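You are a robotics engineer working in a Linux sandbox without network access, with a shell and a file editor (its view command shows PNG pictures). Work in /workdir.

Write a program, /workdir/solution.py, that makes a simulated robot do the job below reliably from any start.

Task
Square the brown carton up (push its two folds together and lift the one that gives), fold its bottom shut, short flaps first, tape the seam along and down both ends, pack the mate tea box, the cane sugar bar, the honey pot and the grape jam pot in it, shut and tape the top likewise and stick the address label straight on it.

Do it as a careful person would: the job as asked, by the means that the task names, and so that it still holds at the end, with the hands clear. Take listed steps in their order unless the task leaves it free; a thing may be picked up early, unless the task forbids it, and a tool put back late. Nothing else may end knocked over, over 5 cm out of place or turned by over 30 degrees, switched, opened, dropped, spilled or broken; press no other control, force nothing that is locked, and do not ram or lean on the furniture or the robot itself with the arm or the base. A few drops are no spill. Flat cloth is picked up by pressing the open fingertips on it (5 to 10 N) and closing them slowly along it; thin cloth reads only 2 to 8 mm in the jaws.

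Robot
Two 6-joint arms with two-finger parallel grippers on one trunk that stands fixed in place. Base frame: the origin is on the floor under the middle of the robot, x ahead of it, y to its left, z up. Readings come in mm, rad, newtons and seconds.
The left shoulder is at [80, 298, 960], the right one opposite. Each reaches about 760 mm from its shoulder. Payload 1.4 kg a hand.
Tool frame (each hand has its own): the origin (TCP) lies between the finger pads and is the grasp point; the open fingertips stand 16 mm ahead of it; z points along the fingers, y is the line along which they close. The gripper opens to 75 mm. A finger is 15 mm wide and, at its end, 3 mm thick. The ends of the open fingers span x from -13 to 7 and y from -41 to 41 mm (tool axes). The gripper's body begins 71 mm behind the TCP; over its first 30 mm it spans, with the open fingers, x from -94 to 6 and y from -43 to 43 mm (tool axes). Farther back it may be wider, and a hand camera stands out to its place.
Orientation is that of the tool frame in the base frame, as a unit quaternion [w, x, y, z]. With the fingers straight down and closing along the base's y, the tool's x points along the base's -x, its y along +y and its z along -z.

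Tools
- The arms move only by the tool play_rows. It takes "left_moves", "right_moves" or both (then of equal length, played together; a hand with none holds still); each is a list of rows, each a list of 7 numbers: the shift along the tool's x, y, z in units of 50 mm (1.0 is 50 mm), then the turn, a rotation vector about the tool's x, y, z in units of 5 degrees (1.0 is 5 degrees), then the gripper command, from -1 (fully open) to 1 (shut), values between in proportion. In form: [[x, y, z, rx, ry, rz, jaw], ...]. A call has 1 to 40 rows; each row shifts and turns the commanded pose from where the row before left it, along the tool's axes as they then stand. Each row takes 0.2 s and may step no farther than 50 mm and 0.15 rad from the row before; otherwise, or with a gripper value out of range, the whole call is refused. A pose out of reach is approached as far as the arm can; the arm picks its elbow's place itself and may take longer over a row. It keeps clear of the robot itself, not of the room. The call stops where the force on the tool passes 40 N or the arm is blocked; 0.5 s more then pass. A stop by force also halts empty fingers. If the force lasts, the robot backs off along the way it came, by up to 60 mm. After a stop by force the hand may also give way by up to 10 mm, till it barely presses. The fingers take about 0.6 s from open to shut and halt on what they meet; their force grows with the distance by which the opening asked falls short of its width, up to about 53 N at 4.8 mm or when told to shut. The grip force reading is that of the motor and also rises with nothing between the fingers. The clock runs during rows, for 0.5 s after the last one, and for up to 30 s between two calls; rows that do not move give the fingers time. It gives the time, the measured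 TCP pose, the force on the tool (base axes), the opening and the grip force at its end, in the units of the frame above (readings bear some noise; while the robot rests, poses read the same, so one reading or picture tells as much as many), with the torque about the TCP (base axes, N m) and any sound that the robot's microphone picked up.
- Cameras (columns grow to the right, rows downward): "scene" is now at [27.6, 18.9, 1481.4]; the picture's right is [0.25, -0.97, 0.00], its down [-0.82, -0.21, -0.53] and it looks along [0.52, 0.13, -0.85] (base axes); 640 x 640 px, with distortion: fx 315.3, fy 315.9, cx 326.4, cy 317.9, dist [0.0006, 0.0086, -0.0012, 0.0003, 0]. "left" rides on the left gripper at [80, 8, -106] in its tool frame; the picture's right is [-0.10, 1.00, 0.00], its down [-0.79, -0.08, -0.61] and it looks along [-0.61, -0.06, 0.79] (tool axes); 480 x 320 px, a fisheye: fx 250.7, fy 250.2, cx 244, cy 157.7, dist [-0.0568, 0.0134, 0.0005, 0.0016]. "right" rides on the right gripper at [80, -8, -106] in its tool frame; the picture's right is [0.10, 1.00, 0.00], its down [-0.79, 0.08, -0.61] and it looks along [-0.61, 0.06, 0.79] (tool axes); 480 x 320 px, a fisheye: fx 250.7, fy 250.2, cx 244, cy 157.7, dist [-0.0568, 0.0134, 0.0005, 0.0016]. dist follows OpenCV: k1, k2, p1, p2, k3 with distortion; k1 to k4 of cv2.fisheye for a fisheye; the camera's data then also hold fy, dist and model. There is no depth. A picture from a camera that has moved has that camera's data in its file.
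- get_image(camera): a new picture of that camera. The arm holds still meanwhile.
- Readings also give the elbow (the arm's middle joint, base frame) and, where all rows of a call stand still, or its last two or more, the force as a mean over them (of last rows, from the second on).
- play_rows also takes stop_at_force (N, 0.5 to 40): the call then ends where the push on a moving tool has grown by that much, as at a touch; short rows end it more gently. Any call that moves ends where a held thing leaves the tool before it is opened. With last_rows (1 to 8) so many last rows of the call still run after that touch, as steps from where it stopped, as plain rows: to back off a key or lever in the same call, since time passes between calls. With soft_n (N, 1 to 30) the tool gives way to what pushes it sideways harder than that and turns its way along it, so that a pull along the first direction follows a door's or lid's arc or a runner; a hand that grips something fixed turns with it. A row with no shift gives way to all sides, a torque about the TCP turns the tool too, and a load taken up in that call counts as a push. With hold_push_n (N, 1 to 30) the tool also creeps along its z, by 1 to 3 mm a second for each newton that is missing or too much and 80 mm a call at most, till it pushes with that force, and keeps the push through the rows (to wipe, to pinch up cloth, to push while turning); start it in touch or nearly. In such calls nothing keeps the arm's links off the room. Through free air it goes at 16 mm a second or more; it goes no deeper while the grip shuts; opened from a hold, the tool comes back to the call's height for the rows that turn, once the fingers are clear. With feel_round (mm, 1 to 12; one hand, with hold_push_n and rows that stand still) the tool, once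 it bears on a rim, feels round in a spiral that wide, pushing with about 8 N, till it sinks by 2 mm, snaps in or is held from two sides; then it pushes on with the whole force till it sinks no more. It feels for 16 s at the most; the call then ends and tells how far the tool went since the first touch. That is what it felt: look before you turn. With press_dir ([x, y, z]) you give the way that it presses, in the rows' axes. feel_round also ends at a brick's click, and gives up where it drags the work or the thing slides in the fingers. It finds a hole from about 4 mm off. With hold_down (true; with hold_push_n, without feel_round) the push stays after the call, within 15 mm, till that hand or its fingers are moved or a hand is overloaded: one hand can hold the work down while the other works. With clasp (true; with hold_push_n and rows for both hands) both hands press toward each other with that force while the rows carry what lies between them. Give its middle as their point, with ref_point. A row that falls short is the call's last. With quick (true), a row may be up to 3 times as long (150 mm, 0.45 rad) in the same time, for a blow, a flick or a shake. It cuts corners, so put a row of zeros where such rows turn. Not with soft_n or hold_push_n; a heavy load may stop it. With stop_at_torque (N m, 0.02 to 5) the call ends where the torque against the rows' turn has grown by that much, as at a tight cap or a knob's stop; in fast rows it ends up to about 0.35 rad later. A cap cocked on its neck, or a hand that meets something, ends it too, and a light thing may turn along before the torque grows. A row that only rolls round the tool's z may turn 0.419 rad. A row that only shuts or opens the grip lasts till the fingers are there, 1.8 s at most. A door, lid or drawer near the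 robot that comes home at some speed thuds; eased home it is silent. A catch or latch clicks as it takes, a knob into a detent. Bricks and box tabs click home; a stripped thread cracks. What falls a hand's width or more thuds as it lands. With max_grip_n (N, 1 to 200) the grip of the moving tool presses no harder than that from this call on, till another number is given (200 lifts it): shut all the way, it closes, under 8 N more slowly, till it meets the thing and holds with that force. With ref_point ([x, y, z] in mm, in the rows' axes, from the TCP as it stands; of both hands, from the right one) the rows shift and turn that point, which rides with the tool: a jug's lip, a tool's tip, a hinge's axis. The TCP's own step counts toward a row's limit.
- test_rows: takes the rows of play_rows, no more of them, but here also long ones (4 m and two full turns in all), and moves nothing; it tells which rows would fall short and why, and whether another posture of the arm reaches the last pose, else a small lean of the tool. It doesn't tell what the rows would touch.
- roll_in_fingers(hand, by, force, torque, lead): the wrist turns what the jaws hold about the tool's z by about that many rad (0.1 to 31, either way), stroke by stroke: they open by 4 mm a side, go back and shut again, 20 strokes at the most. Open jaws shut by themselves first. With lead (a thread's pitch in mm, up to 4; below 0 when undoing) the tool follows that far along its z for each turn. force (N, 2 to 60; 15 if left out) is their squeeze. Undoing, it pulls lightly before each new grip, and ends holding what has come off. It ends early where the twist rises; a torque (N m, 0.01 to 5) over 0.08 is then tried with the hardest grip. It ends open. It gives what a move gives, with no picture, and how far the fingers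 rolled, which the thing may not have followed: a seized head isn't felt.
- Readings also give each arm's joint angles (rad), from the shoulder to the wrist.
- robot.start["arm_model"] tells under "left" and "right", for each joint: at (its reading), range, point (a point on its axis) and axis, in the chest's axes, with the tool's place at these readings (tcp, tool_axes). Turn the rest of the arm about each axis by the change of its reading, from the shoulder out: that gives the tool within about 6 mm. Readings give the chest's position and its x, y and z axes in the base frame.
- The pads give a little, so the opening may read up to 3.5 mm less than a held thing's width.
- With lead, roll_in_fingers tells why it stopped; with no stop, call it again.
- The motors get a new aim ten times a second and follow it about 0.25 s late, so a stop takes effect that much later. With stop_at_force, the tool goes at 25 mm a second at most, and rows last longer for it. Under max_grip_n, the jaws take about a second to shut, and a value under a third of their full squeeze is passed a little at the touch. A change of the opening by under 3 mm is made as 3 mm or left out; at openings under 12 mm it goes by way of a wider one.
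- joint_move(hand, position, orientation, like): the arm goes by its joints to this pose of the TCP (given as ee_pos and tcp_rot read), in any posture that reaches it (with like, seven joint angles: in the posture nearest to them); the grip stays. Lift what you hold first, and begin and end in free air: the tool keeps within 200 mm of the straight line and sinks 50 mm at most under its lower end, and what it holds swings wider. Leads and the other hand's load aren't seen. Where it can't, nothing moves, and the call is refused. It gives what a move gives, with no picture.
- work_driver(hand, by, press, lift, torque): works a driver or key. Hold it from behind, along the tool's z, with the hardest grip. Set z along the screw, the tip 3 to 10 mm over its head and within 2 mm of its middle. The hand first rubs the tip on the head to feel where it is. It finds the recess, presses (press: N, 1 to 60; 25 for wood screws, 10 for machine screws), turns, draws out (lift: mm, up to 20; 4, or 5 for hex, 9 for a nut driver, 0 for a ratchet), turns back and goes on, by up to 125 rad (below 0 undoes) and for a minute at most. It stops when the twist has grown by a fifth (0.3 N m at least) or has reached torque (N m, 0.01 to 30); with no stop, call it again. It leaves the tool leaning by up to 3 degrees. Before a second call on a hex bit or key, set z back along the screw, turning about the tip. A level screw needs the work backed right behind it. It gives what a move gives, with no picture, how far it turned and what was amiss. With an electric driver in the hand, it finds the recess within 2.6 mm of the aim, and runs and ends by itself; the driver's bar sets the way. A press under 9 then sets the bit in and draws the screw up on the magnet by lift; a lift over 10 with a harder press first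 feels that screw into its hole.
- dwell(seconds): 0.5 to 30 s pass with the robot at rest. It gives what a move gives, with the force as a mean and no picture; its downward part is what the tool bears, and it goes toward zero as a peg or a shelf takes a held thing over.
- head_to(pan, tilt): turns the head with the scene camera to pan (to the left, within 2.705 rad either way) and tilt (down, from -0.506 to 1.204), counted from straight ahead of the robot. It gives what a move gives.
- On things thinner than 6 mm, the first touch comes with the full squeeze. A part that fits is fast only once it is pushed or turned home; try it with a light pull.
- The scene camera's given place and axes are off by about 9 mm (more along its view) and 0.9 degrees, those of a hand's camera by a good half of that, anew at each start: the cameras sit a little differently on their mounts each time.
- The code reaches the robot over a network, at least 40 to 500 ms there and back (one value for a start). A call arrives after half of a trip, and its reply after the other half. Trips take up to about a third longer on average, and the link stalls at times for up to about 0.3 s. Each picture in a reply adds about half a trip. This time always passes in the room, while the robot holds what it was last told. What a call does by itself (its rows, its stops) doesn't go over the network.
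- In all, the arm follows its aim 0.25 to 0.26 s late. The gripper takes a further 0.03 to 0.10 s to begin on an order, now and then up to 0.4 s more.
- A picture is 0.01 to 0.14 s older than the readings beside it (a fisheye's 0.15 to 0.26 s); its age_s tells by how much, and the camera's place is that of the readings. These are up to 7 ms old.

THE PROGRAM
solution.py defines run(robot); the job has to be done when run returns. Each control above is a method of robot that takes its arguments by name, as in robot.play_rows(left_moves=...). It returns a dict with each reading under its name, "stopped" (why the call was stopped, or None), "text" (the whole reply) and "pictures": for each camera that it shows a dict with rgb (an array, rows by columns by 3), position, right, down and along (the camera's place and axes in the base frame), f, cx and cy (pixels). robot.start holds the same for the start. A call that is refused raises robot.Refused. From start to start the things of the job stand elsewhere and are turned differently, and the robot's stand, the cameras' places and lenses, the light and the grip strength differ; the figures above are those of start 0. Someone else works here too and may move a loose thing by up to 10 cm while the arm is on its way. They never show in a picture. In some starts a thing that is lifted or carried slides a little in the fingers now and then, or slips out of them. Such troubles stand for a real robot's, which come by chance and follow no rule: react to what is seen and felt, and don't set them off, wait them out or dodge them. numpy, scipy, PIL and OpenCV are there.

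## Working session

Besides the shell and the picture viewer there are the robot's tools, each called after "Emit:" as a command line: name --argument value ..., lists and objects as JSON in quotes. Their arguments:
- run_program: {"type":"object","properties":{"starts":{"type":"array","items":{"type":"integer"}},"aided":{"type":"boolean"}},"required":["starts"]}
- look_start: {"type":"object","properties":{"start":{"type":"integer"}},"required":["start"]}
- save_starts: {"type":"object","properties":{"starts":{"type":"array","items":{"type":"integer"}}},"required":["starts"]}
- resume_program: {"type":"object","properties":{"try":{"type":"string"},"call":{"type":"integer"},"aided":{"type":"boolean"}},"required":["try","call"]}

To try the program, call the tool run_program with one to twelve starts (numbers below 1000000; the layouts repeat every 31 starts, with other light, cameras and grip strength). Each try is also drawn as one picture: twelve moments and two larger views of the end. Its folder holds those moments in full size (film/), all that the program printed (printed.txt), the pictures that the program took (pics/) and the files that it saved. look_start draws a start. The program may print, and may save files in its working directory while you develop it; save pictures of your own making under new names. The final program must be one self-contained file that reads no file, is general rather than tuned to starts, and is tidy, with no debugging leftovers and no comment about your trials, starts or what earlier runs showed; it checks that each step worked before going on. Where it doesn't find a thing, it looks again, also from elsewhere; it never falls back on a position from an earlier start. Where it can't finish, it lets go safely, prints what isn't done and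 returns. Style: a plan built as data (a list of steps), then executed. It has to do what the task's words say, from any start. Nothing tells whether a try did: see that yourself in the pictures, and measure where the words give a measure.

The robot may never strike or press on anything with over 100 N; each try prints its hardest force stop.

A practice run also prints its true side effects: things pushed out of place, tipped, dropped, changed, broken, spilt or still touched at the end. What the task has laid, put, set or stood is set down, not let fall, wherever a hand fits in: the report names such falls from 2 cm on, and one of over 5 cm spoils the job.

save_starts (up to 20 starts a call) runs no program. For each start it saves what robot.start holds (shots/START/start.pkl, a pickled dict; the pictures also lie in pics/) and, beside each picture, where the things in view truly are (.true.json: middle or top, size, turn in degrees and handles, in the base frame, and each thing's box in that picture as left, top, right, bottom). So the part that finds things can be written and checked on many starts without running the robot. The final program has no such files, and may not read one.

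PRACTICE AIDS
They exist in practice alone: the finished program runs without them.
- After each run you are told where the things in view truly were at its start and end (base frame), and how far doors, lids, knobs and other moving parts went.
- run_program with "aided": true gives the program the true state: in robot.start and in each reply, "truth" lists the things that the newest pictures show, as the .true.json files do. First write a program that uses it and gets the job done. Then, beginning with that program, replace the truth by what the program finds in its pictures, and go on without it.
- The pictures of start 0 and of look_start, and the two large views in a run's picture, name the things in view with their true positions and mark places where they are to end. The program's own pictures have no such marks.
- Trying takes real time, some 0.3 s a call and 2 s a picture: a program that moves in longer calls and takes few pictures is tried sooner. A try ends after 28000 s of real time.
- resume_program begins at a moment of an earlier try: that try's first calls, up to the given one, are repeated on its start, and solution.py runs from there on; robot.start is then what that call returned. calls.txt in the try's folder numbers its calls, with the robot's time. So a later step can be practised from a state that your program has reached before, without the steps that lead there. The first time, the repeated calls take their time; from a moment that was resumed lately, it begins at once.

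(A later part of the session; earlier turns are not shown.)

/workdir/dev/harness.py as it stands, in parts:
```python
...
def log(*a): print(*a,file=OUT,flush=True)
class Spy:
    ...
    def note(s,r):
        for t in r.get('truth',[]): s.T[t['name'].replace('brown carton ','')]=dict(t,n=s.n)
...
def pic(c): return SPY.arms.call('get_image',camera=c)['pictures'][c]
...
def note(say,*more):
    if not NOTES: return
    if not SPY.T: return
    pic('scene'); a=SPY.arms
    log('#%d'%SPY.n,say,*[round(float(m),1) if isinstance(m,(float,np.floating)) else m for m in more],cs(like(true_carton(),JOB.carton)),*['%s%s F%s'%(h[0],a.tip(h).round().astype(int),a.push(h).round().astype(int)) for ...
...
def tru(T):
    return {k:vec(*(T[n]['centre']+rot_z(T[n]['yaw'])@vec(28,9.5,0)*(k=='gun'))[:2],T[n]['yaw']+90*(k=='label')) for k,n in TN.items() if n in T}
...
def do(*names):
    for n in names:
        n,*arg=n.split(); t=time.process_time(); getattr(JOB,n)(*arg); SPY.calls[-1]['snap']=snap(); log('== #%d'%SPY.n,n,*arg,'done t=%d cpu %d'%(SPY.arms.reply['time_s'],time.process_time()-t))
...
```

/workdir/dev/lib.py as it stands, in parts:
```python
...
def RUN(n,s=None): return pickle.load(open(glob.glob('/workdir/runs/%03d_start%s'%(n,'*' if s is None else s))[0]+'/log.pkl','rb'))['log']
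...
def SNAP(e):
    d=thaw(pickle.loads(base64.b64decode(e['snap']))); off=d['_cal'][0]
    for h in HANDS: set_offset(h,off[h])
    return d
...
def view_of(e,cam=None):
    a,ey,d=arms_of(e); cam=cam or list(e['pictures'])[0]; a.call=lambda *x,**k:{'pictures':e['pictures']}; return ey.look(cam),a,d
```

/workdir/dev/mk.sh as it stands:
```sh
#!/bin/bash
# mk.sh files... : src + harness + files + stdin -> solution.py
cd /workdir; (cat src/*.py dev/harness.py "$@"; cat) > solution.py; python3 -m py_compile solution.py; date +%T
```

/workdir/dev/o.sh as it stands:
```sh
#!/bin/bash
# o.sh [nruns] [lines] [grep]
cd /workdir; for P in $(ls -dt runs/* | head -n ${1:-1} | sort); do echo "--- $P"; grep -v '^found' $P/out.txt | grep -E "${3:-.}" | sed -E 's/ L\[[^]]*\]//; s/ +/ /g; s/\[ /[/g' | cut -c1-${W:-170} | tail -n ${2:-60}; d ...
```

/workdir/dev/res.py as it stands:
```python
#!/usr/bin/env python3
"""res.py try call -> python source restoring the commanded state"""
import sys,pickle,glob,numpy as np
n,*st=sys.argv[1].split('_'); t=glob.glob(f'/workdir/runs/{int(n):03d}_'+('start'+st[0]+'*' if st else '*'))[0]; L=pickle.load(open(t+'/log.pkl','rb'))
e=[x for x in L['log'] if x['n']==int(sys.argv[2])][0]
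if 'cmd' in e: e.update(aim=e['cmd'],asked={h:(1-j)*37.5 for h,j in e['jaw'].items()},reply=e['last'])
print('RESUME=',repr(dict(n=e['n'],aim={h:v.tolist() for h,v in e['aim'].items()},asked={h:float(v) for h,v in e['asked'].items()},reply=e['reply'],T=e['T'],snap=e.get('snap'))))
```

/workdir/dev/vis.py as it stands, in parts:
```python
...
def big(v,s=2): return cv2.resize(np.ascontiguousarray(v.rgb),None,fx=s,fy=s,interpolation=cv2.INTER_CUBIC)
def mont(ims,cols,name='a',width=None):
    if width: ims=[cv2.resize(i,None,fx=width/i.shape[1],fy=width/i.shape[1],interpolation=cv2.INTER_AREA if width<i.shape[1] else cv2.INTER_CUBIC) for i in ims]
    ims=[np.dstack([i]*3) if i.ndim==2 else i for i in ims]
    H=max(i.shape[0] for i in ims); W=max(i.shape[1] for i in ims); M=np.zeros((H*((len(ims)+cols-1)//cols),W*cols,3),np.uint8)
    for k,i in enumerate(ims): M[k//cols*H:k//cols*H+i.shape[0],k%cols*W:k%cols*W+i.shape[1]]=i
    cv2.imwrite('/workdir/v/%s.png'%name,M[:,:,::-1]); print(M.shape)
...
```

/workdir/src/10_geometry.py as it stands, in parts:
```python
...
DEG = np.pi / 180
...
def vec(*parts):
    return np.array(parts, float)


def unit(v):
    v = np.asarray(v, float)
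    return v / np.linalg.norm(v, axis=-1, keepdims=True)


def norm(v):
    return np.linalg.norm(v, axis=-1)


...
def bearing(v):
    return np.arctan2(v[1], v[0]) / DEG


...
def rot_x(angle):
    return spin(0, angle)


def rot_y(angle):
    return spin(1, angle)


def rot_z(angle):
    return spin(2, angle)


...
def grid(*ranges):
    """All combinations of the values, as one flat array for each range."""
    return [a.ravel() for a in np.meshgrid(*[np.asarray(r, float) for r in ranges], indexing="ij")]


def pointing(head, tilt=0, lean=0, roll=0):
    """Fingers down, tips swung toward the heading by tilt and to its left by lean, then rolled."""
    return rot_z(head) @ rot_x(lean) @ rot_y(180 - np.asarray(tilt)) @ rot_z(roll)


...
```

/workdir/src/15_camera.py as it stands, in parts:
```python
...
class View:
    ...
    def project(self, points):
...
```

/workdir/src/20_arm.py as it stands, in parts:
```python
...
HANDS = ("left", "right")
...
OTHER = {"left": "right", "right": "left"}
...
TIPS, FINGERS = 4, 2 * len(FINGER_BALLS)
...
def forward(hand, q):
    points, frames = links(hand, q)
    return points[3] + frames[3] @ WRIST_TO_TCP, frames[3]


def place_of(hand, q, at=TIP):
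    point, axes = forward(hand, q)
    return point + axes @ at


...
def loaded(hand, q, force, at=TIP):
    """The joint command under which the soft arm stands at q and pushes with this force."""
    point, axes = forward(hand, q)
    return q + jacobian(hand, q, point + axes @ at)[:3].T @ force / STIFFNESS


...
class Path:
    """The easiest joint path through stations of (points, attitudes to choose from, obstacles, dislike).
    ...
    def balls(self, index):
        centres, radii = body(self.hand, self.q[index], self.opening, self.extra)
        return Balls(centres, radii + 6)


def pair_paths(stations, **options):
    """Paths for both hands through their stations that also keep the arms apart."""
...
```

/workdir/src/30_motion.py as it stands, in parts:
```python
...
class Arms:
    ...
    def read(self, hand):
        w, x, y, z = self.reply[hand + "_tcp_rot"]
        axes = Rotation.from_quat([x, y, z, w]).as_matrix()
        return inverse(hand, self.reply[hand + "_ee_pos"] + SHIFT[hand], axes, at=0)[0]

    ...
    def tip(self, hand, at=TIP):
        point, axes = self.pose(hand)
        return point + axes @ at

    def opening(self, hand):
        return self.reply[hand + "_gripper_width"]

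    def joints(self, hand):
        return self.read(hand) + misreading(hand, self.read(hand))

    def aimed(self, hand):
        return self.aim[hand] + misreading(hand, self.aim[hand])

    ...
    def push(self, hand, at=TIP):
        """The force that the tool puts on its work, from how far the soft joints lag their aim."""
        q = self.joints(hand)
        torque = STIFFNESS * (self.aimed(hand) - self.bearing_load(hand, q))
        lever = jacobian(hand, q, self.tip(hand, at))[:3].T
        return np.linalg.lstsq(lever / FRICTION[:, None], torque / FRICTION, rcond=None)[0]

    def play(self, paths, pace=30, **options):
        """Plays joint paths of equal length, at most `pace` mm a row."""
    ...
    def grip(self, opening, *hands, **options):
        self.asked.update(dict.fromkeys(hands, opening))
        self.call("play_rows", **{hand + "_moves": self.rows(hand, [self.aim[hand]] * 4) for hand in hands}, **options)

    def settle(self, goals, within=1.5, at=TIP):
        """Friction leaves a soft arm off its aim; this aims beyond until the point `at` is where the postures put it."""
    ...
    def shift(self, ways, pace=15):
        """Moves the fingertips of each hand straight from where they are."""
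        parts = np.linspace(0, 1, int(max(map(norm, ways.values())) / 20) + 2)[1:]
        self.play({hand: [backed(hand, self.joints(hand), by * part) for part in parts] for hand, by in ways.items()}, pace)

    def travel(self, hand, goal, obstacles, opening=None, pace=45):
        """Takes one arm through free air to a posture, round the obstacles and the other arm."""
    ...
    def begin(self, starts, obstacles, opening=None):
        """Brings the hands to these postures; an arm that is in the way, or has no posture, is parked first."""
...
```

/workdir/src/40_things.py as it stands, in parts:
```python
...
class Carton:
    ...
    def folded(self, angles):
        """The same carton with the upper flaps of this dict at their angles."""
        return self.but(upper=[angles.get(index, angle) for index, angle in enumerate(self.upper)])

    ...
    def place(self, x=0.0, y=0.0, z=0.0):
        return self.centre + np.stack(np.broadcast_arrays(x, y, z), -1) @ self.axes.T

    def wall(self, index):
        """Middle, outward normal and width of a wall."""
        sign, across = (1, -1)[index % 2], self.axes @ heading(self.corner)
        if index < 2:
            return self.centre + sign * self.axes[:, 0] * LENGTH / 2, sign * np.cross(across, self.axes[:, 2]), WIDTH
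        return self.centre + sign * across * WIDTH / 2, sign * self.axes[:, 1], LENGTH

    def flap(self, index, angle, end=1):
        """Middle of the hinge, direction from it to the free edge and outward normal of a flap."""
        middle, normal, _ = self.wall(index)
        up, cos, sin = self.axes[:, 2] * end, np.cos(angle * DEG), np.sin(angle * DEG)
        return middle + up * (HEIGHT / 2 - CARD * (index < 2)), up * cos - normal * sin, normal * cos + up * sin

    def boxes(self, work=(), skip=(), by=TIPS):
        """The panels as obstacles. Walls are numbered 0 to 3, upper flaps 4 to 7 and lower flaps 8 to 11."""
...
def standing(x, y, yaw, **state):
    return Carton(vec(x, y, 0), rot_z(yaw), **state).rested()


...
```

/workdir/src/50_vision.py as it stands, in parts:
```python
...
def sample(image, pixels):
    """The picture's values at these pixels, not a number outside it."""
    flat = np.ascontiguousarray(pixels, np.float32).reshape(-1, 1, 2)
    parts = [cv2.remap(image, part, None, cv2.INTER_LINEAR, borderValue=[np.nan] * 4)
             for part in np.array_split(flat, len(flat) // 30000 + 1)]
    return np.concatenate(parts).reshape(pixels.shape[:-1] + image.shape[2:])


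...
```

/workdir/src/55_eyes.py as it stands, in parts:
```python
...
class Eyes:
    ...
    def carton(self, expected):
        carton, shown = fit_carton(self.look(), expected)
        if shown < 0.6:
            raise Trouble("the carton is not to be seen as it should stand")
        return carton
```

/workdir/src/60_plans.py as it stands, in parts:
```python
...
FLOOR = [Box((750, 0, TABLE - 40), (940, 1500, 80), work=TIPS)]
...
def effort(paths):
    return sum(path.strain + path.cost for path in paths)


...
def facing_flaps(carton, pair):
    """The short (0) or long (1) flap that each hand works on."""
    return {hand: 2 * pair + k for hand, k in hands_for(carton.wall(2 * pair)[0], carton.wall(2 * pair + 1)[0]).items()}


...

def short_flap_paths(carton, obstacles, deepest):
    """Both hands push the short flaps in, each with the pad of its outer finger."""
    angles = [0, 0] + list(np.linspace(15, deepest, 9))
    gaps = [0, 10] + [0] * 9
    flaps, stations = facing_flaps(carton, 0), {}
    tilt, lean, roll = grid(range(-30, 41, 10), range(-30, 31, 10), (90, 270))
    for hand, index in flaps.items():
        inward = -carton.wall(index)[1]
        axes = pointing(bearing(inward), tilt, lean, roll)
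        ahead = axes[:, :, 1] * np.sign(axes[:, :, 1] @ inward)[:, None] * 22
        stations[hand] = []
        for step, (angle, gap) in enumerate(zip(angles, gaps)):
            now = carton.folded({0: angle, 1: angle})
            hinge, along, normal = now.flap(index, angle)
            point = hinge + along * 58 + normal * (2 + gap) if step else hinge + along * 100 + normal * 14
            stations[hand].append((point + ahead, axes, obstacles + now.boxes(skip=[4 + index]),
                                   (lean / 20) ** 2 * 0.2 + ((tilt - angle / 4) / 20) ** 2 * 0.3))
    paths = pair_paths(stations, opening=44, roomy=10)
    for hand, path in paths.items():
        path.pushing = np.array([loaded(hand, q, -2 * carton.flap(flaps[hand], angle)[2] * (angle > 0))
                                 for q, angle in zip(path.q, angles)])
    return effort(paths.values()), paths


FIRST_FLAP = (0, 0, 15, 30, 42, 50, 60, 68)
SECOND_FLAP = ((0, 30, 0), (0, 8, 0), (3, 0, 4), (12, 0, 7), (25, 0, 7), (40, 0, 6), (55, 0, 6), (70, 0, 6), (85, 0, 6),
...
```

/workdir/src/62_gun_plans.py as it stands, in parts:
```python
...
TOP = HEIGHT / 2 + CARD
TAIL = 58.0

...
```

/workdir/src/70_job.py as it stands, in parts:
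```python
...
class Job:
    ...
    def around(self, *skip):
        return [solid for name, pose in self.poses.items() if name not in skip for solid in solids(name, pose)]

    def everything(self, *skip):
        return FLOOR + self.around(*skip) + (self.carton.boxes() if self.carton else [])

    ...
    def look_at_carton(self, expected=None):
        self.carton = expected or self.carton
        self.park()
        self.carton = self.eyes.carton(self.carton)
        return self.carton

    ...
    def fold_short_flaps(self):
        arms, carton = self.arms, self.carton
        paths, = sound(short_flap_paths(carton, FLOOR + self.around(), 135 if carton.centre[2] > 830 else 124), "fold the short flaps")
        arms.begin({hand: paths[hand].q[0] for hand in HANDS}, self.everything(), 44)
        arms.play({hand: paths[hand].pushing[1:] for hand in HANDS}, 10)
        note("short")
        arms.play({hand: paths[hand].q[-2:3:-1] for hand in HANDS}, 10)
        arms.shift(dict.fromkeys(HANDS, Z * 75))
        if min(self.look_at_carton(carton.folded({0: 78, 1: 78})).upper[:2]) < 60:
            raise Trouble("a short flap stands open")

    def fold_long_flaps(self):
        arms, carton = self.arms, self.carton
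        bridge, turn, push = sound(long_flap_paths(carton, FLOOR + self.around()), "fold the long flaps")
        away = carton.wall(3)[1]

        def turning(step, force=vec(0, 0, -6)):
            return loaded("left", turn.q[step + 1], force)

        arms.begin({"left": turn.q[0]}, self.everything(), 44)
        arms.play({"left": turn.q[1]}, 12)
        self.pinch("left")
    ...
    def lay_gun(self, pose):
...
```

View /workdir/v/a.png

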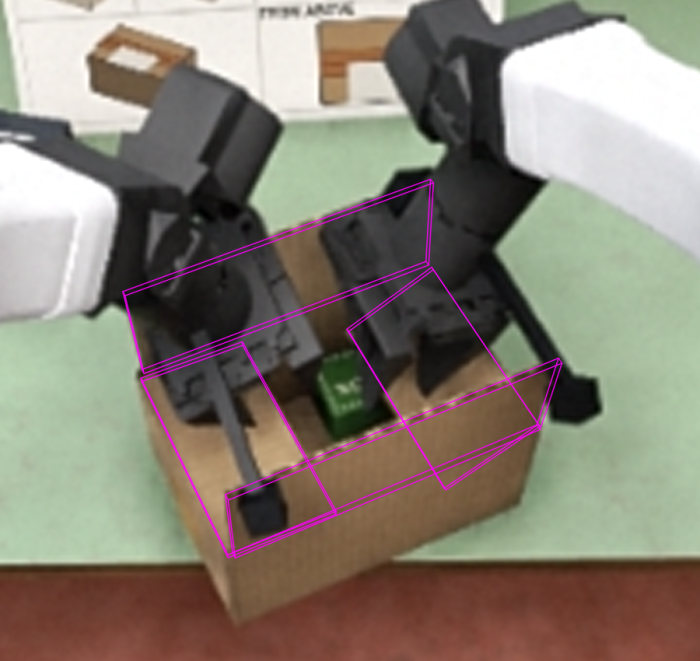

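```bash
cd /workdir; python3 dev/res.py 90_9 447 > dev/_r.py; dev/mk.sh dev/_r.py <<EOF
def main(a):
    c=JOB.carton
    for y in (0,-30,30):
        t,l,r=grid(range(0,31,10),range(-20,21,10),range(0,360,45))
        A=pointing(-65,t,l,r)
        p=Path('left',[(c.place(x,y,z),A,FLOOR+c.boxes(skip=[5]),t/100) for x,z in ((-75,140),(-72,90),(-62,55),(-58,42),(-60,30),(-62,20))],0,rigid=True)
        log(p.strain)
        a.begin({'left':p.q[0]},JOB.everything(),0)
        for q in p.q[1:]:
            a.play({'left':loaded('left',q,-Z*2)},10); note('y%d'%y)
        pic('left')
        a.play({'left':p.q[::-1]},12)
EOF
```

```text
12:27:42
```

Emit:
resume_program --try "090_start9" --call 447 --aided true

```text
start 9: the program ran to its end; ended at 1156 s after 39 calls; force stops 0; side effects: none; picture: runs/091_start9/film.png
truly, at the start (base frame, mm): brown carton middle [511.0, 56.0, 742.0], turned -91.0 degrees; mate tea box middle [577.0, 256.0, 761.0], turned 130.0 degrees; brown carton inside top [467.0, 57.0, 818.0], turned -91.0 degrees; cane sugar bar middle [481.0, 406.0, 758.0], turned -27.0 degrees; honey pot middle [482.0, -279.0, 763.0], turned -140.0 degrees; grape jam pot middle [574.0, -274.0, 763.0], turned -95.0 degrees; address label middle [693.0, 267.0, 815.0], turned -103.0 degrees; brown carton back bottom flap middle [420.0, -92.0, 751.0], turned to 0.0 degrees (shut 90.0, open 0.0); brown carton front bottom flap middle [423.0, 58.0, 742.0], turned to 0.0 degrees (shut 90.0, open 0.0); brown carton left bottom flap middle [427.0, 93.0, 748.0], turned to 0.0 degrees (shut 90.0, open 0.0); brown carton back wall middle [509.0, -93.0, 751.0], turned to 178.0 degrees (shut 90.0, open 0.0); brown carton left wall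 middle [512.0, 92.0, 748.0], turned to 2.0 degrees (shut 90.0, open 0.0); brown carton back top flap middle [597.0, -95.0, 751.0], turned to 0.0 degrees (shut 90.0, open 0.0)
truly, at the end (base frame, mm): brown carton middle [397.0, -50.0, 792.0], turned 115.0 degrees; mate tea box middle [530.0, -53.0, 768.0], turned 112.0 degrees; brown carton inside top [467.0, -18.0, 748.0], turned 115.0 degrees; cane sugar bar middle [466.0, -82.0, 765.0], turned -66.0 degrees; address label middle [693.0, 267.0, 815.0], turned -103.0 degrees; brown carton right top flap middle [435.0, 51.0, 852.0], turned to 71.3 degrees (shut 90.0, open 0.0); brown carton back top flap middle [538.0, 14.0, 881.0], turned to -1.3 degrees (shut 90.0, open 0.0); brown carton front top flap middle [396.0, -51.0, 881.0], turned to -1.2 degrees (shut 90.0, open 0.0); brown carton right wall middle [421.0, 84.0, 793.0], turned to 89.9 degrees (shut 90.0, open 0.0); brown carton back wall middle [537.0, 14.0, 793.0], turned to 90.1 degrees (shut 90.0, open 0.0); brown carton left top flap middle [499.0, -88.0, 855.0], turned to 65.7 degrees (shut 90.0, open 0.0); brown carton back bottom flap middle [502.0, -2.0, 742.0], turned to 89.9 degrees (shut 90.0, open 0.0); brown carton front bottom flap middle [432.0, -34.0, 742.0], turned to 89.9 degrees (shut 90.0, open 0.0); brown carton left wall middle [514.0, -120.0, 793.0], turned to 89.9 degrees (shut 90.0, open 0.0); brown carton left bottom flap middle [498.0, -85.0, 746.0], turned to 89.7 degrees (shut 90.0, open 0.0); label feeder middle [718.0, 261.0, 777.0], turned -103.0 degrees
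truly, parts that move: brown carton back bottom flap turns from 90 (shut) to 0 (open) degrees: 0 at the start, 0 to 89.9 on the way, 89.9 at the end; brown carton front bottom flap turns from 90 (shut) to 0 (open) degrees: 0 at the start, 0 to 89.9 on the way, 89.9 at the end; brown carton left bottom flap turns from 90 (shut) to 0 (open) degrees: 0 at the start, 0 to 89.7 on the way, 89.7 at the end; brown carton back wall turns from 90 (shut) to 0 (open) degrees: 178 at the start, 90.1 to 178 on the way, 90.1 at the end; brown carton left wall turns from 90 (shut) to 0 (open) degrees: 2 at the start, 2 to 89.9 on the way, 89.9 at the end; brown carton back top flap turns from 90 (shut) to 0 (open) degrees: 0 at the start, -4.9 to 0 on the way, -1.3 at the end; brown carton right top flap turns from 90 (shut) to 0 (open) degrees: 1.2 at the start, 0.7 to 119.8 on the way, 71.3 at the end; brown carton front top flap turns from 90 (shut) to 0 (open) degrees: 0.8 at the start, -2 to 0.8 on the way, -1.2 at the end
```

```bash
cd /workdir; W=200 dev/o.sh 1 60 | sed 's/yaw.*corner//'
```

```text
--- runs/091_start9
0.14163659890002897
#450 y0 C[467 -18 793]  90 U[66 51 -1 -1] l[431 49 879] F[0 0 -1] 
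#452 y0 C[467 -18 793]  90 U[66 76 -1 -1] l[437 39 851] F[0 0 -3] 
#454 y0 C[467 -18 793]  90 U[66 89 -1 -1] l[438 38 842] F[1 0 -5] 
#456 y0 C[467 -18 793]  90 U[66 107 -1 -1] l[438 39 830] F[1 0 -5] 
#458 y0 C[467 -18 793]  90 U[66 118 -1 -1] l[437 40 823] F[1 -1 -6] 
0.023321369679276803
#463 y-30 C[467 -18 793]  90 U[66 69 -1 -1] l[404 38 879] F[0 0 0] 
#465 y-30 C[467 -18 793]  90 U[66 79 -1 -1] l[408 31 849] F[0 -1 -2] 
#467 y-30 C[467 -18 793]  90 U[66 94 -1 -1] l[408 30 837] F[0 -1 -3] 
#469 y-30 C[467 -18 793]  90 U[66 108 -1 -1] l[409 30 829] F[1 -1 -4] 
#471 y-30 C[467 -18 793]  90 U[66 117 -1 -1] l[410 28 818] F[0 -1 -4] 
0.05282962149141058
#476 y30 C[467 -18 793]  90 U[66 70 -1 -1] l[457 62 877] F[0 0 -1] 
#478 y30 C[467 -18 793]  90 U[66 83 -1 -1] l[462 54 847] F[1 0 -2] 
#480 y30 C[467 -18 793]  90 U[66 95 -1 -1] l[463 53 837] F[1 0 -3] 
#482 y30 C[467 -18 793]  90 U[66 109 -1 -1] l[462 54 829] F[2 0 -4] 
#484 y30 C[467 -18 793]  90 U[66 120 -1 -1] l[466 54 820] F[1 0 -4] 
```

```bash
cd /workdir/dev; cat > _t.py <<'E'
from vis import *
L=RUN(90,9); e=[e for e in L if e['n']==442][0]; v,a,d=view_of(e)
im=(big(v,5)/255.)**.6*255; im=im.astype(np.uint8)
for h in HANDS:
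    b=a.balls(h)
    for p,r in list(zip(b.centres,b.radii))[FINGERS:-6]:
        if r!=14 or 1: cv2.circle(im,((v.project(p)+.5)*5).astype(int).tolist(),int(5*315*r/norm(p-v.position)),(255,0,255),1)
mont([im[950:1600,1250:2150]],1,width=800)
print((a.joints('left')/DEG).round(),(a.aimed('left')/DEG).round())
E
python3 _t.py
```

```text
(578, 800, 3)
[-30.  34.  91.  28.  -1. -52.] [-29.  37.  94.  30.  -3. -52.]
```

View /workdir/v/a.png

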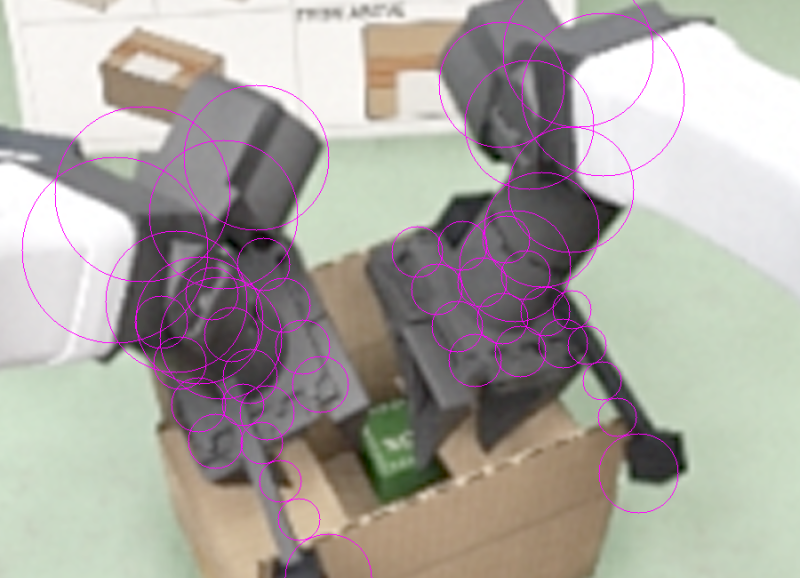

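```bash
cd /workdir; python3 - <<'E'
s=open('src/60_plans.py').read()
a=s.index('def short_flap_paths'); b=s.index('FIRST_FLAP =')
s=s[:a]+'''def short_flap_paths(carton, obstacles):
    """Both hands push the short flaps in, each with the pad of its outer finger, as far as the goods let them."""
    flaps, stations, deepest = facing_flaps(carton, 0), {}, 135 if max(carton.lower) < 80 else 124
    first = min(carton.upper[:2])
    stops = [(first, 100, 14), (first, 58, 12), *[(angle, 58, 2) for angle in np.linspace(first + 15, deepest, 9)],
             (90, 58, 2), (55, 58, 12), (55, 58, 50)]
    tilt, lean, roll, place = grid(range(-30, 41, 10), range(-30, 31, 10), (90, 270), (-35, -18, 0, 18, 35))
    for hand, index in flaps.items():
        inward = -carton.wall(index)[1]
        axes = pointing(bearing(inward), tilt, lean, roll)
        aside = axes[:, :, 1] * np.sign(axes[:, :, 1] @ inward)[:, None] * 22 + carton.axes[:, 1] * place[:, None]
        stations[hand] = []
        for angle, out, gap in stops:
            now = carton.folded({0: angle, 1: angle})
            hinge, along, normal = now.flap(index, angle)
            stations[hand].append((hinge + along * out + normal * gap + aside, axes, obstacles + now.boxes(skip=[4 + index]),
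                                   (lean / 20) ** 2 * 0.2 + ((tilt - angle / 4) / 20) ** 2 * 0.3 + (place / 60) ** 2))
    paths = pair_paths(stations, opening=44, roomy=25)
    for hand, path in paths.items():
        path.pushing = np.array([loaded(hand, q, -carton.flap(flaps[hand], angle)[2] * (1.5 + angle / 55) * (gap < 5))
                                 for q, (angle, _, gap) in zip(path.q, stops)])
    return effort(paths.values()), paths


'''+s[b:]
open('src/60_plans.py','w').write(s)
s=open('src/70_job.py').read()
s=s.replace("FLOOR + self.around(), 135 if carton.centre[2] > 830 else 124)","FLOOR + self.around())")
s=s.replace('''paths[hand].pushing[1:] for hand in HANDS}, 10)
        note("short")
        arms.play({hand: paths[hand].q[-2:3:-1] for hand in HANDS}, 10)
        arms.shift(dict.fromkeys(HANDS, Z * 75))
''','''paths[hand].pushing[1:-3] for hand in HANDS}, 10)
        note("short")
        arms.play({hand: paths[hand].q[-3:] for hand in HANDS}, 12)
''')
open('src/70_job.py','w').write(s)
E
cd dev; cat > _t.py <<'E'
from lib import *
L=RUN(90,9); d=SNAP([e for e in L if e['n']==438][0])
for c in (d['carton'],standing(465,-15,-66),standing(500,50,-72),standing(420,-40,-64,lower=[90]*4)):
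  t=time.time(); cost,p=short_flap_paths(c,FLOOR+around(d['poses']))
  for h in HANDS: print(h,round(cost,1),round(p[h].strain,1),[((place_of(h,q)-c.centre)@c.axes).round().astype(int).tolist() for q in p[h].q[[0,2,5,8,10,11,13]]],c.axes.T@forward(h,p[h].q[10])[1][:,2],round(time.time()-t))
E
OMP_NUM_THREADS=1 python3 _t.py
```

```text
left 1.9 0.7 [[-110, 0, 149], [-80, 0, 107], [-46, 0, 90], [-35, -20, 53], [-42, -19, 23], [-35, -35, 59], [-72, -1, 128]] [ 0.3  0.2 -0.9] 5
right 1.9 0.7 [[109, -18, 146], [80, 0, 104], [45, -1, 86], [35, -20, 53], [42, -19, 23], [33, -1, 56], [72, -19, 124]] [-0.3  0.2 -0.9] 5
left 2.4 0.8 [[-104, -1, 150], [-77, -1, 107], [-42, -1, 85], [-35, -19, 41], [-48, -35, 11], [-33, -19, 56], [-72, -1, 128]] [ 0.2  0.  -1. ] 4
right 2.4 0.8 [[104, -18, 146], [77, 0, 103], [42, -3, 84], [36, -20, 44], [48, -35, 11], [35, -20, 59], [72, -21, 128]] [-0.2  0.  -1. ] 4
left 3.1 0.8 [[-104, -1, 150], [-77, -19, 107], [-42, -1, 85], [-36, -35, 44], [-48, -35, 11], [-33, -35, 56], [-72, -1, 128]] [ 0.2  0.  -1. ] 2
right 3.1 1.2 [[104, -20, 150], [77, -2, 106], [42, -21, 84], [35, -3, 40], [48, -36, 11], [35, -4, 59], [72, -4, 127]] [-0.2  0.2 -1. ] 2
left 2.1 0.9 [[-104, 0, 146], [-77, 0, 107], [-44, 0, 88], [-33, -19, 49], [-42, -19, 23], [-33, -19, 56], [-72, -1, 128]] [ 0.3  0.2 -0.9] 8
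right 2.1 0.7 [[104, 0, 146], [77, 0, 103], [44, -1, 88], [35, -20, 53], [42, -35, 23], [35, -20, 59], [72, -1, 128]] [-0.3  0.  -0.9] 8
```

```bash
cd /workdir; python3 - <<'E'
s=open('src/60_plans.py').read()
s=s.replace("tilt, lean, roll, place = grid(range(-30, 41, 10), range(-30, 31, 10), (90, 270), (-35, -18, 0, 18, 35))","tilt, lean, roll = grid(range(-30, 41, 10), range(-30, 31, 10), (90, 270))")
s=s.replace("* 22 + carton.axes[:, 1] * place[:, None]","* 22 + carton.wall(3)[1] * 22").replace(" * 0.3 + (place / 60) ** 2))"," * 0.3))")
open('src/60_plans.py','w').write(s)
E
python3 dev/res.py 90_9 438 > dev/_r.py; dev/mk.sh dev/_r.py <<EOF
def main(a):
    do('fold_short_flaps','fold_long_flaps','turn_for_taping','ready_gun','tape')
    JOB.lay_gun(JOB.gun_ready); JOB.look_at_carton()
EOF
```

```text
12:41:21
```

Emit:
resume_program --try "090_start9" --call 438 --aided true

```text
start 9: the program ran to its end; ended at 1357 s after 117 calls; force stops 0; side effects: none; picture: runs/092_start9/film.png
truly, at the start (base frame, mm): brown carton middle [511.0, 56.0, 742.0], turned -91.0 degrees; mate tea box middle [577.0, 256.0, 761.0], turned 130.0 degrees; brown carton inside top [467.0, 57.0, 818.0], turned -91.0 degrees; cane sugar bar middle [481.0, 406.0, 758.0], turned -27.0 degrees; honey pot middle [482.0, -279.0, 763.0], turned -140.0 degrees; grape jam pot middle [574.0, -274.0, 763.0], turned -95.0 degrees; address label middle [693.0, 267.0, 815.0], turned -103.0 degrees; brown carton back bottom flap middle [420.0, -92.0, 751.0], turned to 0.0 degrees (shut 90.0, open 0.0); brown carton front bottom flap middle [423.0, 58.0, 742.0], turned to 0.0 degrees (shut 90.0, open 0.0); brown carton left bottom flap middle [427.0,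 93.0, 748.0], turned to 0.0 degrees (shut 90.0, open 0.0); brown carton back wall middle [509.0, -93.0, 751.0], turned to 178.0 degrees (shut 90.0, open 0.0); brown carton left wall middle [512.0, 92.0, 748.0], turned to 2.0 degrees (shut 90.0, open 0.0); brown carton back top flap middle [597.0, -95.0, 751.0], turned to 0.0 degrees (shut 90.0, open 0.0)
truly, at the end (base frame, mm): brown carton middle [423.0, -68.0, 792.0], turned 156.0 degrees; mate tea box middle [524.0, 18.0, 768.0], turned 153.0 degrees; brown carton inside top [454.0, 2.0, 748.0], turned 156.0 degrees; cane sugar bar middle [495.0, -46.0, 765.0], turned -24.0 degrees; address label middle [693.0, 267.0, 815.0], turned -103.0 degrees; red tape gun middle [552.0, -475.0, 769.0], turned 50.0 degrees
truly, parts that move: brown carton back bottom flap turns from 90 (shut) to 0 (open) degrees: 0 at the start, 0 to 90 on the way, 90 at the end; brown carton front bottom flap turns from 90 (shut) to 0 (open) degrees: 0 at the start, 0 to 90 on the way, 90 at the end; brown carton left bottom flap turns from 90 (shut) to 0 (open) degrees: 0 at the start, 0 to 89.7 on the way, 89.7 at the end; brown carton back wall turns from 90 (shut) to 0 (open) degrees: 178 at the start, 90.1 to 178 on the way, 90.2 at the end; brown carton left wall turns from 90 (shut) to 0 (open) degrees: 2 at the start, 2 to 89.9 on the way, 89.8 at the end; brown carton back top flap turns from 90 (shut) to 0 (open) degrees: 0 at the start, -4.2 to 90.2 on the way, 90.2 at the end; brown carton right top flap turns from 90 (shut) to 0 (open) degrees: 1.2 at the start, 0.7 to 126.1 on the way, 89.9 at the end; brown carton front top flap turns from 90 (shut) to 0 (open) degrees: 0.8 at the start, -2 to 90.3 on the way, 90.2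 at the end
```

```bash
cd /workdir; W=150 dev/o.sh 1 70 | grep -v ' c C'
```

```text
--- runs/092_start9
#443 short C[467 -18 793] yaw -65 up [0 0 57] corner 90 U[124 126 -2 -1] l[425 15 815] F[0 1 -5] r[462 -70 818] F[1 0 -4] 
#447 LOOK 0.96 C[464 -17 792] yaw -66 up [0 0 57] corner 90 U[70 69 -5 0] ERR [4 -10 0] -10 -0 [-1 -3 -3 1]
== #447 fold_short_flaps done t=1067 cpu 9
#453 bridge C[467 -18 793] yaw -65 up [0 0 57] corner 90 U[114 103 1 -1] l[495 103 895] F[0 -1 -1] r[428 36 832] F[-1 -1 -2] 
#455 42 C[472 -17 793] yaw -63 up [0 0 57] corner 90 U[113 105 42 -2] l[464 89 879] F[2 -2 -7] r[423 34 830] F[0 0 -2] 
#458 50 C[470 -18 793] yaw -64 up [0 0 57] corner 90 U[87 87 50 -2] l[459 86 872] F[1 -1 -6] r[410 28 939] F[1 0 0] 
#463 68 C[469 -18 792] yaw -65 up [0 0 57] corner 90 U[89 89 67 85] l[451 82 858] F[0 0 -2] r[453 -17 853] F[0 -1 -7] 
#471 LOOK 0.96 C[465 -17 792] yaw -65 up [0 0 57] corner 90 U[86 87 37 47] ERR [-3 2 0] -0 -0 [-1 0 0 -3]
== #471 fold_long_flaps done t=1155 cpu 10
#475 pinched C[468 -19 792] yaw -64 up [0 0 57] corner 90 U[87 87 37 50] r[506 4 885] F[1 0 -1] 
#484 carried C[456 6 793] yaw -26 up [0 0 57] corner 90 U[87 87 37 50] r[472 49 886] F[0 0 1] 
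#486 down C[456 6 792] yaw -26 up [0 0 57] corner 90 U[87 87 37 50] r[471 49 885] F[0 0 -1] 
#491 LOOK 0.97 C[453 7 792] yaw -26 up [0 0 57] corner 90 U[75 76 35 48] ERR [-2 1 0] 0 -0 [-12 -11 -1 -2]
== #491 turn_for_taping done t=1203 cpu 18
gun 21.8 [0.7 1. -0.8]
== #498 ready_gun done t=1221 cpu 0
#504 held C[454 3 792] yaw -24 up [0 0 57] corner 90 U[90 90 89 90] l[385 47 848] F[2 -2 -15] 
#507 roll (122, -4, 86) [126. 2. -3.] [-1. -0. -0.] 
#508 roll (126, -4, 86) [123. 3. -3.] [-3. -1. 0.] 
#509 roll (123, -4, 86) [119. 3. -3.] [-6. -1. -0.] rip
#510 roll (119, 12, 86) [119. 3. 12.] [-6. -2. 1.] snap, rip
#511 roll (119, 28, 86) [119. 3. 29.] [-6. -1. 1.] rip
#512 roll (119, 44, 86) [120. 3. 44.] [-6. -2. 1.] rip
#513 up C[454 2 792] yaw -24 up [0 0 57] corner 90 U[90 90 89 90] l[386 46 848] F[8 -5 -15] r[587 -39 1020] F[-11 -1 -3] rip
#514 roll (120, 58, 86) [115. 2. 60.] [-2. 0. -1.] 
#515 roll (115, 70, 83) [101. 2. 68.] [0. -0. -0.] 
#516 roll (99, 64, 80) [89. 3. 67.] [-0. 0. -2.] 
#517 roll (97, 62, 80) [90. 4. 65.] [0. -0. -4.] rip
#518 roll (95, 65, 80) [86. 1. 64.] [-1. -1. -6.] 
#519 roll (75, 64, 80) [71. 2. 64.] [-1. -1. -6.] rip
#520 roll (52, 64, 80) [47. 3. 64.] [-1. -1. -6.] rip
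#521 roll (30, 64, 80) [24. 1. 65.] [-1. -0. -7.] rip
#525 left off C[454 2 792] yaw -24 up [0 0 57] corner 90 U[90 90 90 90] r[487 9 1041] F[0 0 -7] 
#526 roll (0, 65, 65) [-7. 5. 65.] [-1. -1. -5.] rip, rip
#527 roll (-35, 65, 52) [-40. 4. 65.] [-2. -3. -3.] rip, rip
#528 roll (-70, 65, 44) [-75. 3. 64.] [-1. -1. -4.] rip
#531 roll (-100, 64, 38) [-105. 2. 64.] [-1. -1. -4.] rip
#532 beside C[454 2 792] yaw -24 up [0 0 57] corner 90 U[90 90 90 90] l[464 53 841] F[0 -2 -13] r[260 119 998] F[-1 0 -4] rip
#533 roll (-118, 66, 35) [-126. 1. 59.] [-1. -1. 1.] 
#534 roll (-132, 60, 35) [-141. 6. 60.] [-0. -1. 0.] 
#535 roll (-124, 38, 35) [-127. -2. 37.] [1. 1. -1.] 
#536 roll (-127, 38, 35) [-122. -7. 34.] [3. -0. 0.] rip
#537 roll (-122, 24, 35) [-120. -6. 23.] [6. 1. -0.] 
#538 roll (-120, 10, 35) [-120. -3. 8.] [6. 0. -1.] rip
#539 roll (-120, -4, 35) [-120. -2. -5.] [6. -0. -0.] snap, rip
#540 down C[454 2 792] yaw -24 up [0 0 57] corner 90 U[90 90 90 90] l[461 54 840] F[-6 0 -13] r[236 130 919] F[6 -3 0] snap, rip
#541 roll (-120, -4, 43) [-119. -4. -9.] [6. 0. -1.] rip
#542 roll (-119, -4, 49) [-119. -3. -8.] [5. -1. 0.] rip, snap
#543 roll (-133, -4, 49) [-133. 1. -3.] [-1. -2. 2.] 
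== #546 tape done t=1330 cpu 8
#555 LOOK 0.97 C[451 3 792] yaw -24 up [0 0 57] corner 90 U[76 87 82 79] ERR [-3 1 0] -0 -0 [-14 -3 -8 -11]
```

```bash
cd /workdir; python3 dev/res.py 92_9 555 > dev/_r.py; dev/mk.sh dev/_r.py <<EOF
def inspect(hand,target,view,far):
    a=SPY.arms; place,att=JOB.eyes.mounts[hand]; ro,u,v=grid(range(0,360,20),(-15,0,15),(-15,0,15))
    z=unit(view); x=unit(np.cross(z,Z+X*.01)); B=np.column_stack([x,np.cross(z,x),z])@rot_x(u)@rot_y(v)@rot_z(ro)
    p=Path(hand,[(target-B[:,:,2]*far,B@att.T,JOB.everything(),(abs(u)+abs(v))/30)],75,at=place); log('inspect',p.strain)
    if p.strain<20: a.begin({hand:p.q[0]},JOB.everything(),75); pic(hand)
def main(a):
    c=JOB.carton; A=c.axes
    inspect('right',c.place(112,0,30),A@vec(-1,.5,-.9),230)
    inspect('left',c.place(-112,0,30),A@vec(1,-.3,-.9),230)
    inspect('left',c.place(0,0,52),A@vec(.2,0,-1),250)
    t=JOB.poses['label']
    inspect('left',vec(*t[:2],815),rot_z(t[2])@vec(1,0,-.8),220)
    inspect('left',vec(*t[:2],815),rot_z(t[2])@vec(.5,-1,-.3),240)
EOF
```

```text
13:02:38
```

Emit:
resume_program --try "092_start9" --call 555 --aided true

```text
start 9: the program ran to its end; ended at 1399 s after 11 calls; force stops 0; side effects: none; picture: runs/093_start9/film.png
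truly, at the start (base frame, mm): brown carton middle [511.0, 56.0, 742.0], turned -91.0 degrees; mate tea box middle [577.0, 256.0, 761.0], turned 130.0 degrees; brown carton inside top [467.0, 57.0, 818.0], turned -91.0 degrees; cane sugar bar middle [481.0, 406.0, 758.0], turned -27.0 degrees; honey pot middle [482.0, -279.0, 763.0], turned -140.0 degrees; grape jam pot middle [574.0, -274.0, 763.0], turned -95.0 degrees; address label middle [693.0, 267.0, 815.0], turned -103.0 degrees; brown carton back bottom flap middle [420.0, -92.0, 751.0], turned to 0.0 degrees (shut 90.0, open 0.0); brown carton front bottom flap middle [423.0, 58.0, 742.0], turned to 0.0 degrees (shut 90.0, open 0.0); brown carton left bottom flap middle [427.0, 93.0, 748.0], turned to 0.0 degrees (shut 90.0, open 0.0); brown carton back wall middle [509.0, -93.0, 751.0], turned to 178.0 degrees (shut 90.0, open 0.0); brown carton left wall middle [512.0, 92.0, 748.0], turned to 2.0 degrees (shut 90.0, open 0.0); brown carton back top flap middle [597.0, -95.0, 751.0], turned to 0.0 degrees (shut 90.0, open 0.0)
truly, at the end (base frame, mm): brown carton middle [423.0, -68.0, 792.0], turned 156.0 degrees; brown carton inside top [454.0, 2.0, 748.0], turned 156.0 degrees; address label middle [693.0, 267.0, 815.0], turned -103.0 degrees; label feeder middle [718.0, 261.0, 777.0], turned -103.0 degrees; brown carton back wall middle [485.0, 72.0, 792.0], turned to 90.2 degrees (shut 90.0, open 0.0); brown carton back top flap middle [469.0, 38.0, 843.0], turned to 90.2 degrees (shut 90.0, open 0.0); red tape gun middle [552.0, -475.0, 769.0], turned 50.0 degrees; leaflet middle [927.0, 45.0, 873.0], turned -86.0 degrees; brown carton left top flap middle [521.0, -28.0, 839.0], turned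 to 89.9 degrees (shut 90.0, open 0.0); brown carton left wall middle [556.0, -43.0, 792.0], turned to 89.8 degrees (shut 90.0, open 0.0); brown carton right top flap middle [386.0, 32.0, 839.0], turned to 89.9 degrees (shut 90.0, open 0.0)
truly, parts that move: brown carton back bottom flap turns from 90 (shut) to 0 (open) degrees: 0 at the start, 0 to 90 on the way, 90 at the end; brown carton front bottom flap turns from 90 (shut) to 0 (open) degrees: 0 at the start, 0 to 90 on the way, 90 at the end; brown carton left bottom flap turns from 90 (shut) to 0 (open) degrees: 0 at the start, 0 to 0 on the way, 0 at the end; brown carton back wall turns from 90 (shut) to 0 (open) degrees: 178 at the start, 90.1 to 178 on the way, 90.2 at the end; brown carton left wall turns from 90 (shut) to 0 (open) degrees: 2 at the start, 2 to 89.9 on the way, 89.8 at the end; brown carton back top flap turns from 90 (shut) to 0 (open) degrees: 0 at the start, -1.5 to 90.2 on the way, 90.2 at the end; brown carton right top flap turns from 90 (shut) to 0 (open) degrees: 0.7 at the start, 0.7 to 126.1 on the way, 89.9 at the end; brown carton left top flap turns from 90 (shut) to 0 (open) degrees: -0.1 at the start, -0.1 to 124.4 on the way, 89.9 at the end
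```

```bash
cd /workdir; dev/o.sh; cd dev; cat > _t.py <<'E'
from vis import *
mont([list(e['pictures'].values())[0]['rgb'] for e in RUN(93,9) if e['pictures']],2)
E
python3 _t.py
```

```text
--- runs/093_start9
inspect 0.0
inspect 0.0
inspect 0.0
inspect 0.0
inspect 0.0
(960, 960, 3)
```

View /workdir/v/a.png

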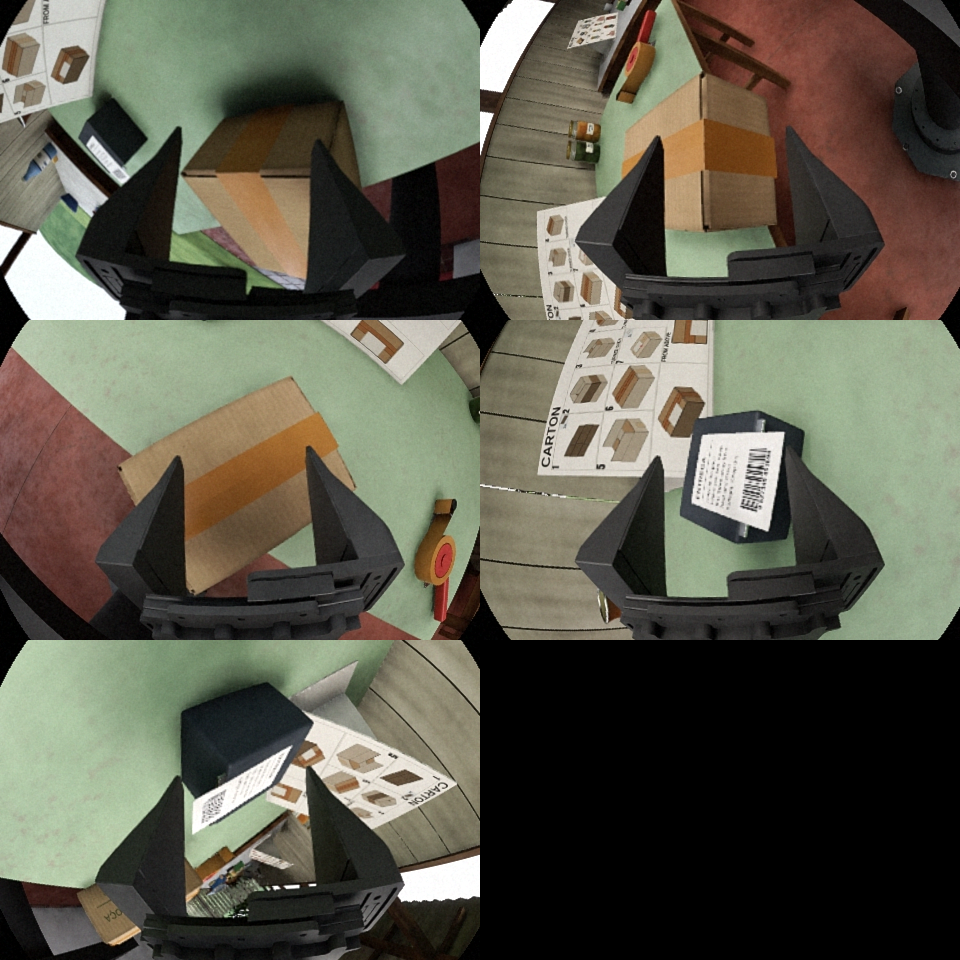

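```bash
cd /workdir/dev; cat > _t.py <<'E'
from vis import *
E=[e for e in RUN(93,9) if e['pictures']]; ims=[]
c=standing(454,2,-24,lower=[90]*4,upper=[90]*4)
for e,x in zip(E,(114,-114)):
    v,a,d=view_of(e); y,z=np.meshgrid(np.arange(-60,60,.3),np.arange(62,-58,-.3))
    im=sample(np.ascontiguousarray(v.rgb),v.project(c.place(x+0*y,y,z))).astype(float); im=(im/im[100:300].mean()*130).clip(0,255).astype(np.uint8)
    for k in (-50,-25,0,25,50): cv2.putText(im,'-%d'%k,(0,int((62-k)/.3)+4),0,.4,(255,255,255))
    ims.append(im)
mont(ims,2)
E
python3 _t.py; ls /workdir/v | head -50
```

```text
(400, 800, 3)
a.png
m0.png
m1.png
m2.png
sheet.png
```

View /workdir/v/a.png

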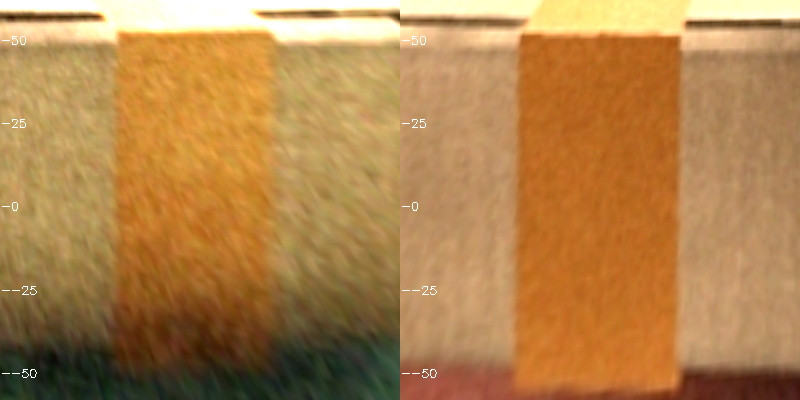

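```bash
cd /workdir; sed -i 's/^TAIL = 58.0/TAIL = 48.0/' src/62_gun_plans.py; cat >> dev/harness.py <<'E'
def inspect(hand,target,view,far,shoot=True):
    a=SPY.arms; place,att=JOB.eyes.mounts[hand]; ro,u,v=grid(range(0,360,20),(-15,0,15),(-15,0,15))
    z=unit(view); x=unit(np.cross(z,Z+X*.01)); B=np.column_stack([x,np.cross(z,x),z])@rot_x(u)@rot_y(v)@rot_z(ro)
    p=Path(hand,[(target-B[:,:,2]*far,B@att.T,JOB.everything()+[a.balls(OTHER[hand])],(abs(u)+abs(v))/30+(1-B[:,2,1])/2)],75,at=place); log('inspect',p.strain)
    if p.strain<20: a.travel(hand,p.q[0],JOB.everything(),75); shoot and pic(hand)
def lab(say=''):
    pic('scene'); pic('right'); t=SPY.T['address label']; a=SPY.arms; log('#%d'%SPY.n,say,t['centre'],t['yaw'],t.get('tilt'),t['n'],'l',a.tip('left').round(),a.push('left').round(),a.opening('left'),a.reply.get('heard',''))
E
dev/mk.sh dev/_r.py <<EOF
def main(a):
    t=JOB.poses['label']; R=rot_z(t[2]); edge=vec(*t[:2],815)-R[:,0]*57
    log(t,tru(SPY.T)['label'],SPY.T['address label'])
    inspect('right',edge-R[:,0]*20+Z*20,vec(0,1,-.35),300)
    tilt,roll,sw=grid((70,78),(90,270),(0,))
    A=pointing(t[2]+sw,tilt,0,roll)
    p=Path('left',[(edge+R[:,0]*x+Z*z,A,JOB.everything('label'),(80-tilt)/20) for x,z in ((-40,10),(-8,1),(14,-1),(14,8),(10,25),(-5,45),(-30,70),(-60,100))],24,rigid=True)
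    log(p.strain,p.picks[0],(p.q[2]/DEG).round())
    a.travel('left',p.q[0],JOB.everything(),24); a.play({'left':p.q[1]},10); a.settle({'left':p.q[1]}); a.play({'left':p.q[2]},8); a.settle({'left':p.q[2]}); lab('at')
    a.grip(0,'left'); lab('shut')
    for q in p.q[3:]: a.play({'left':q},6); lab()
EOF
```

```text
13:20:19
```

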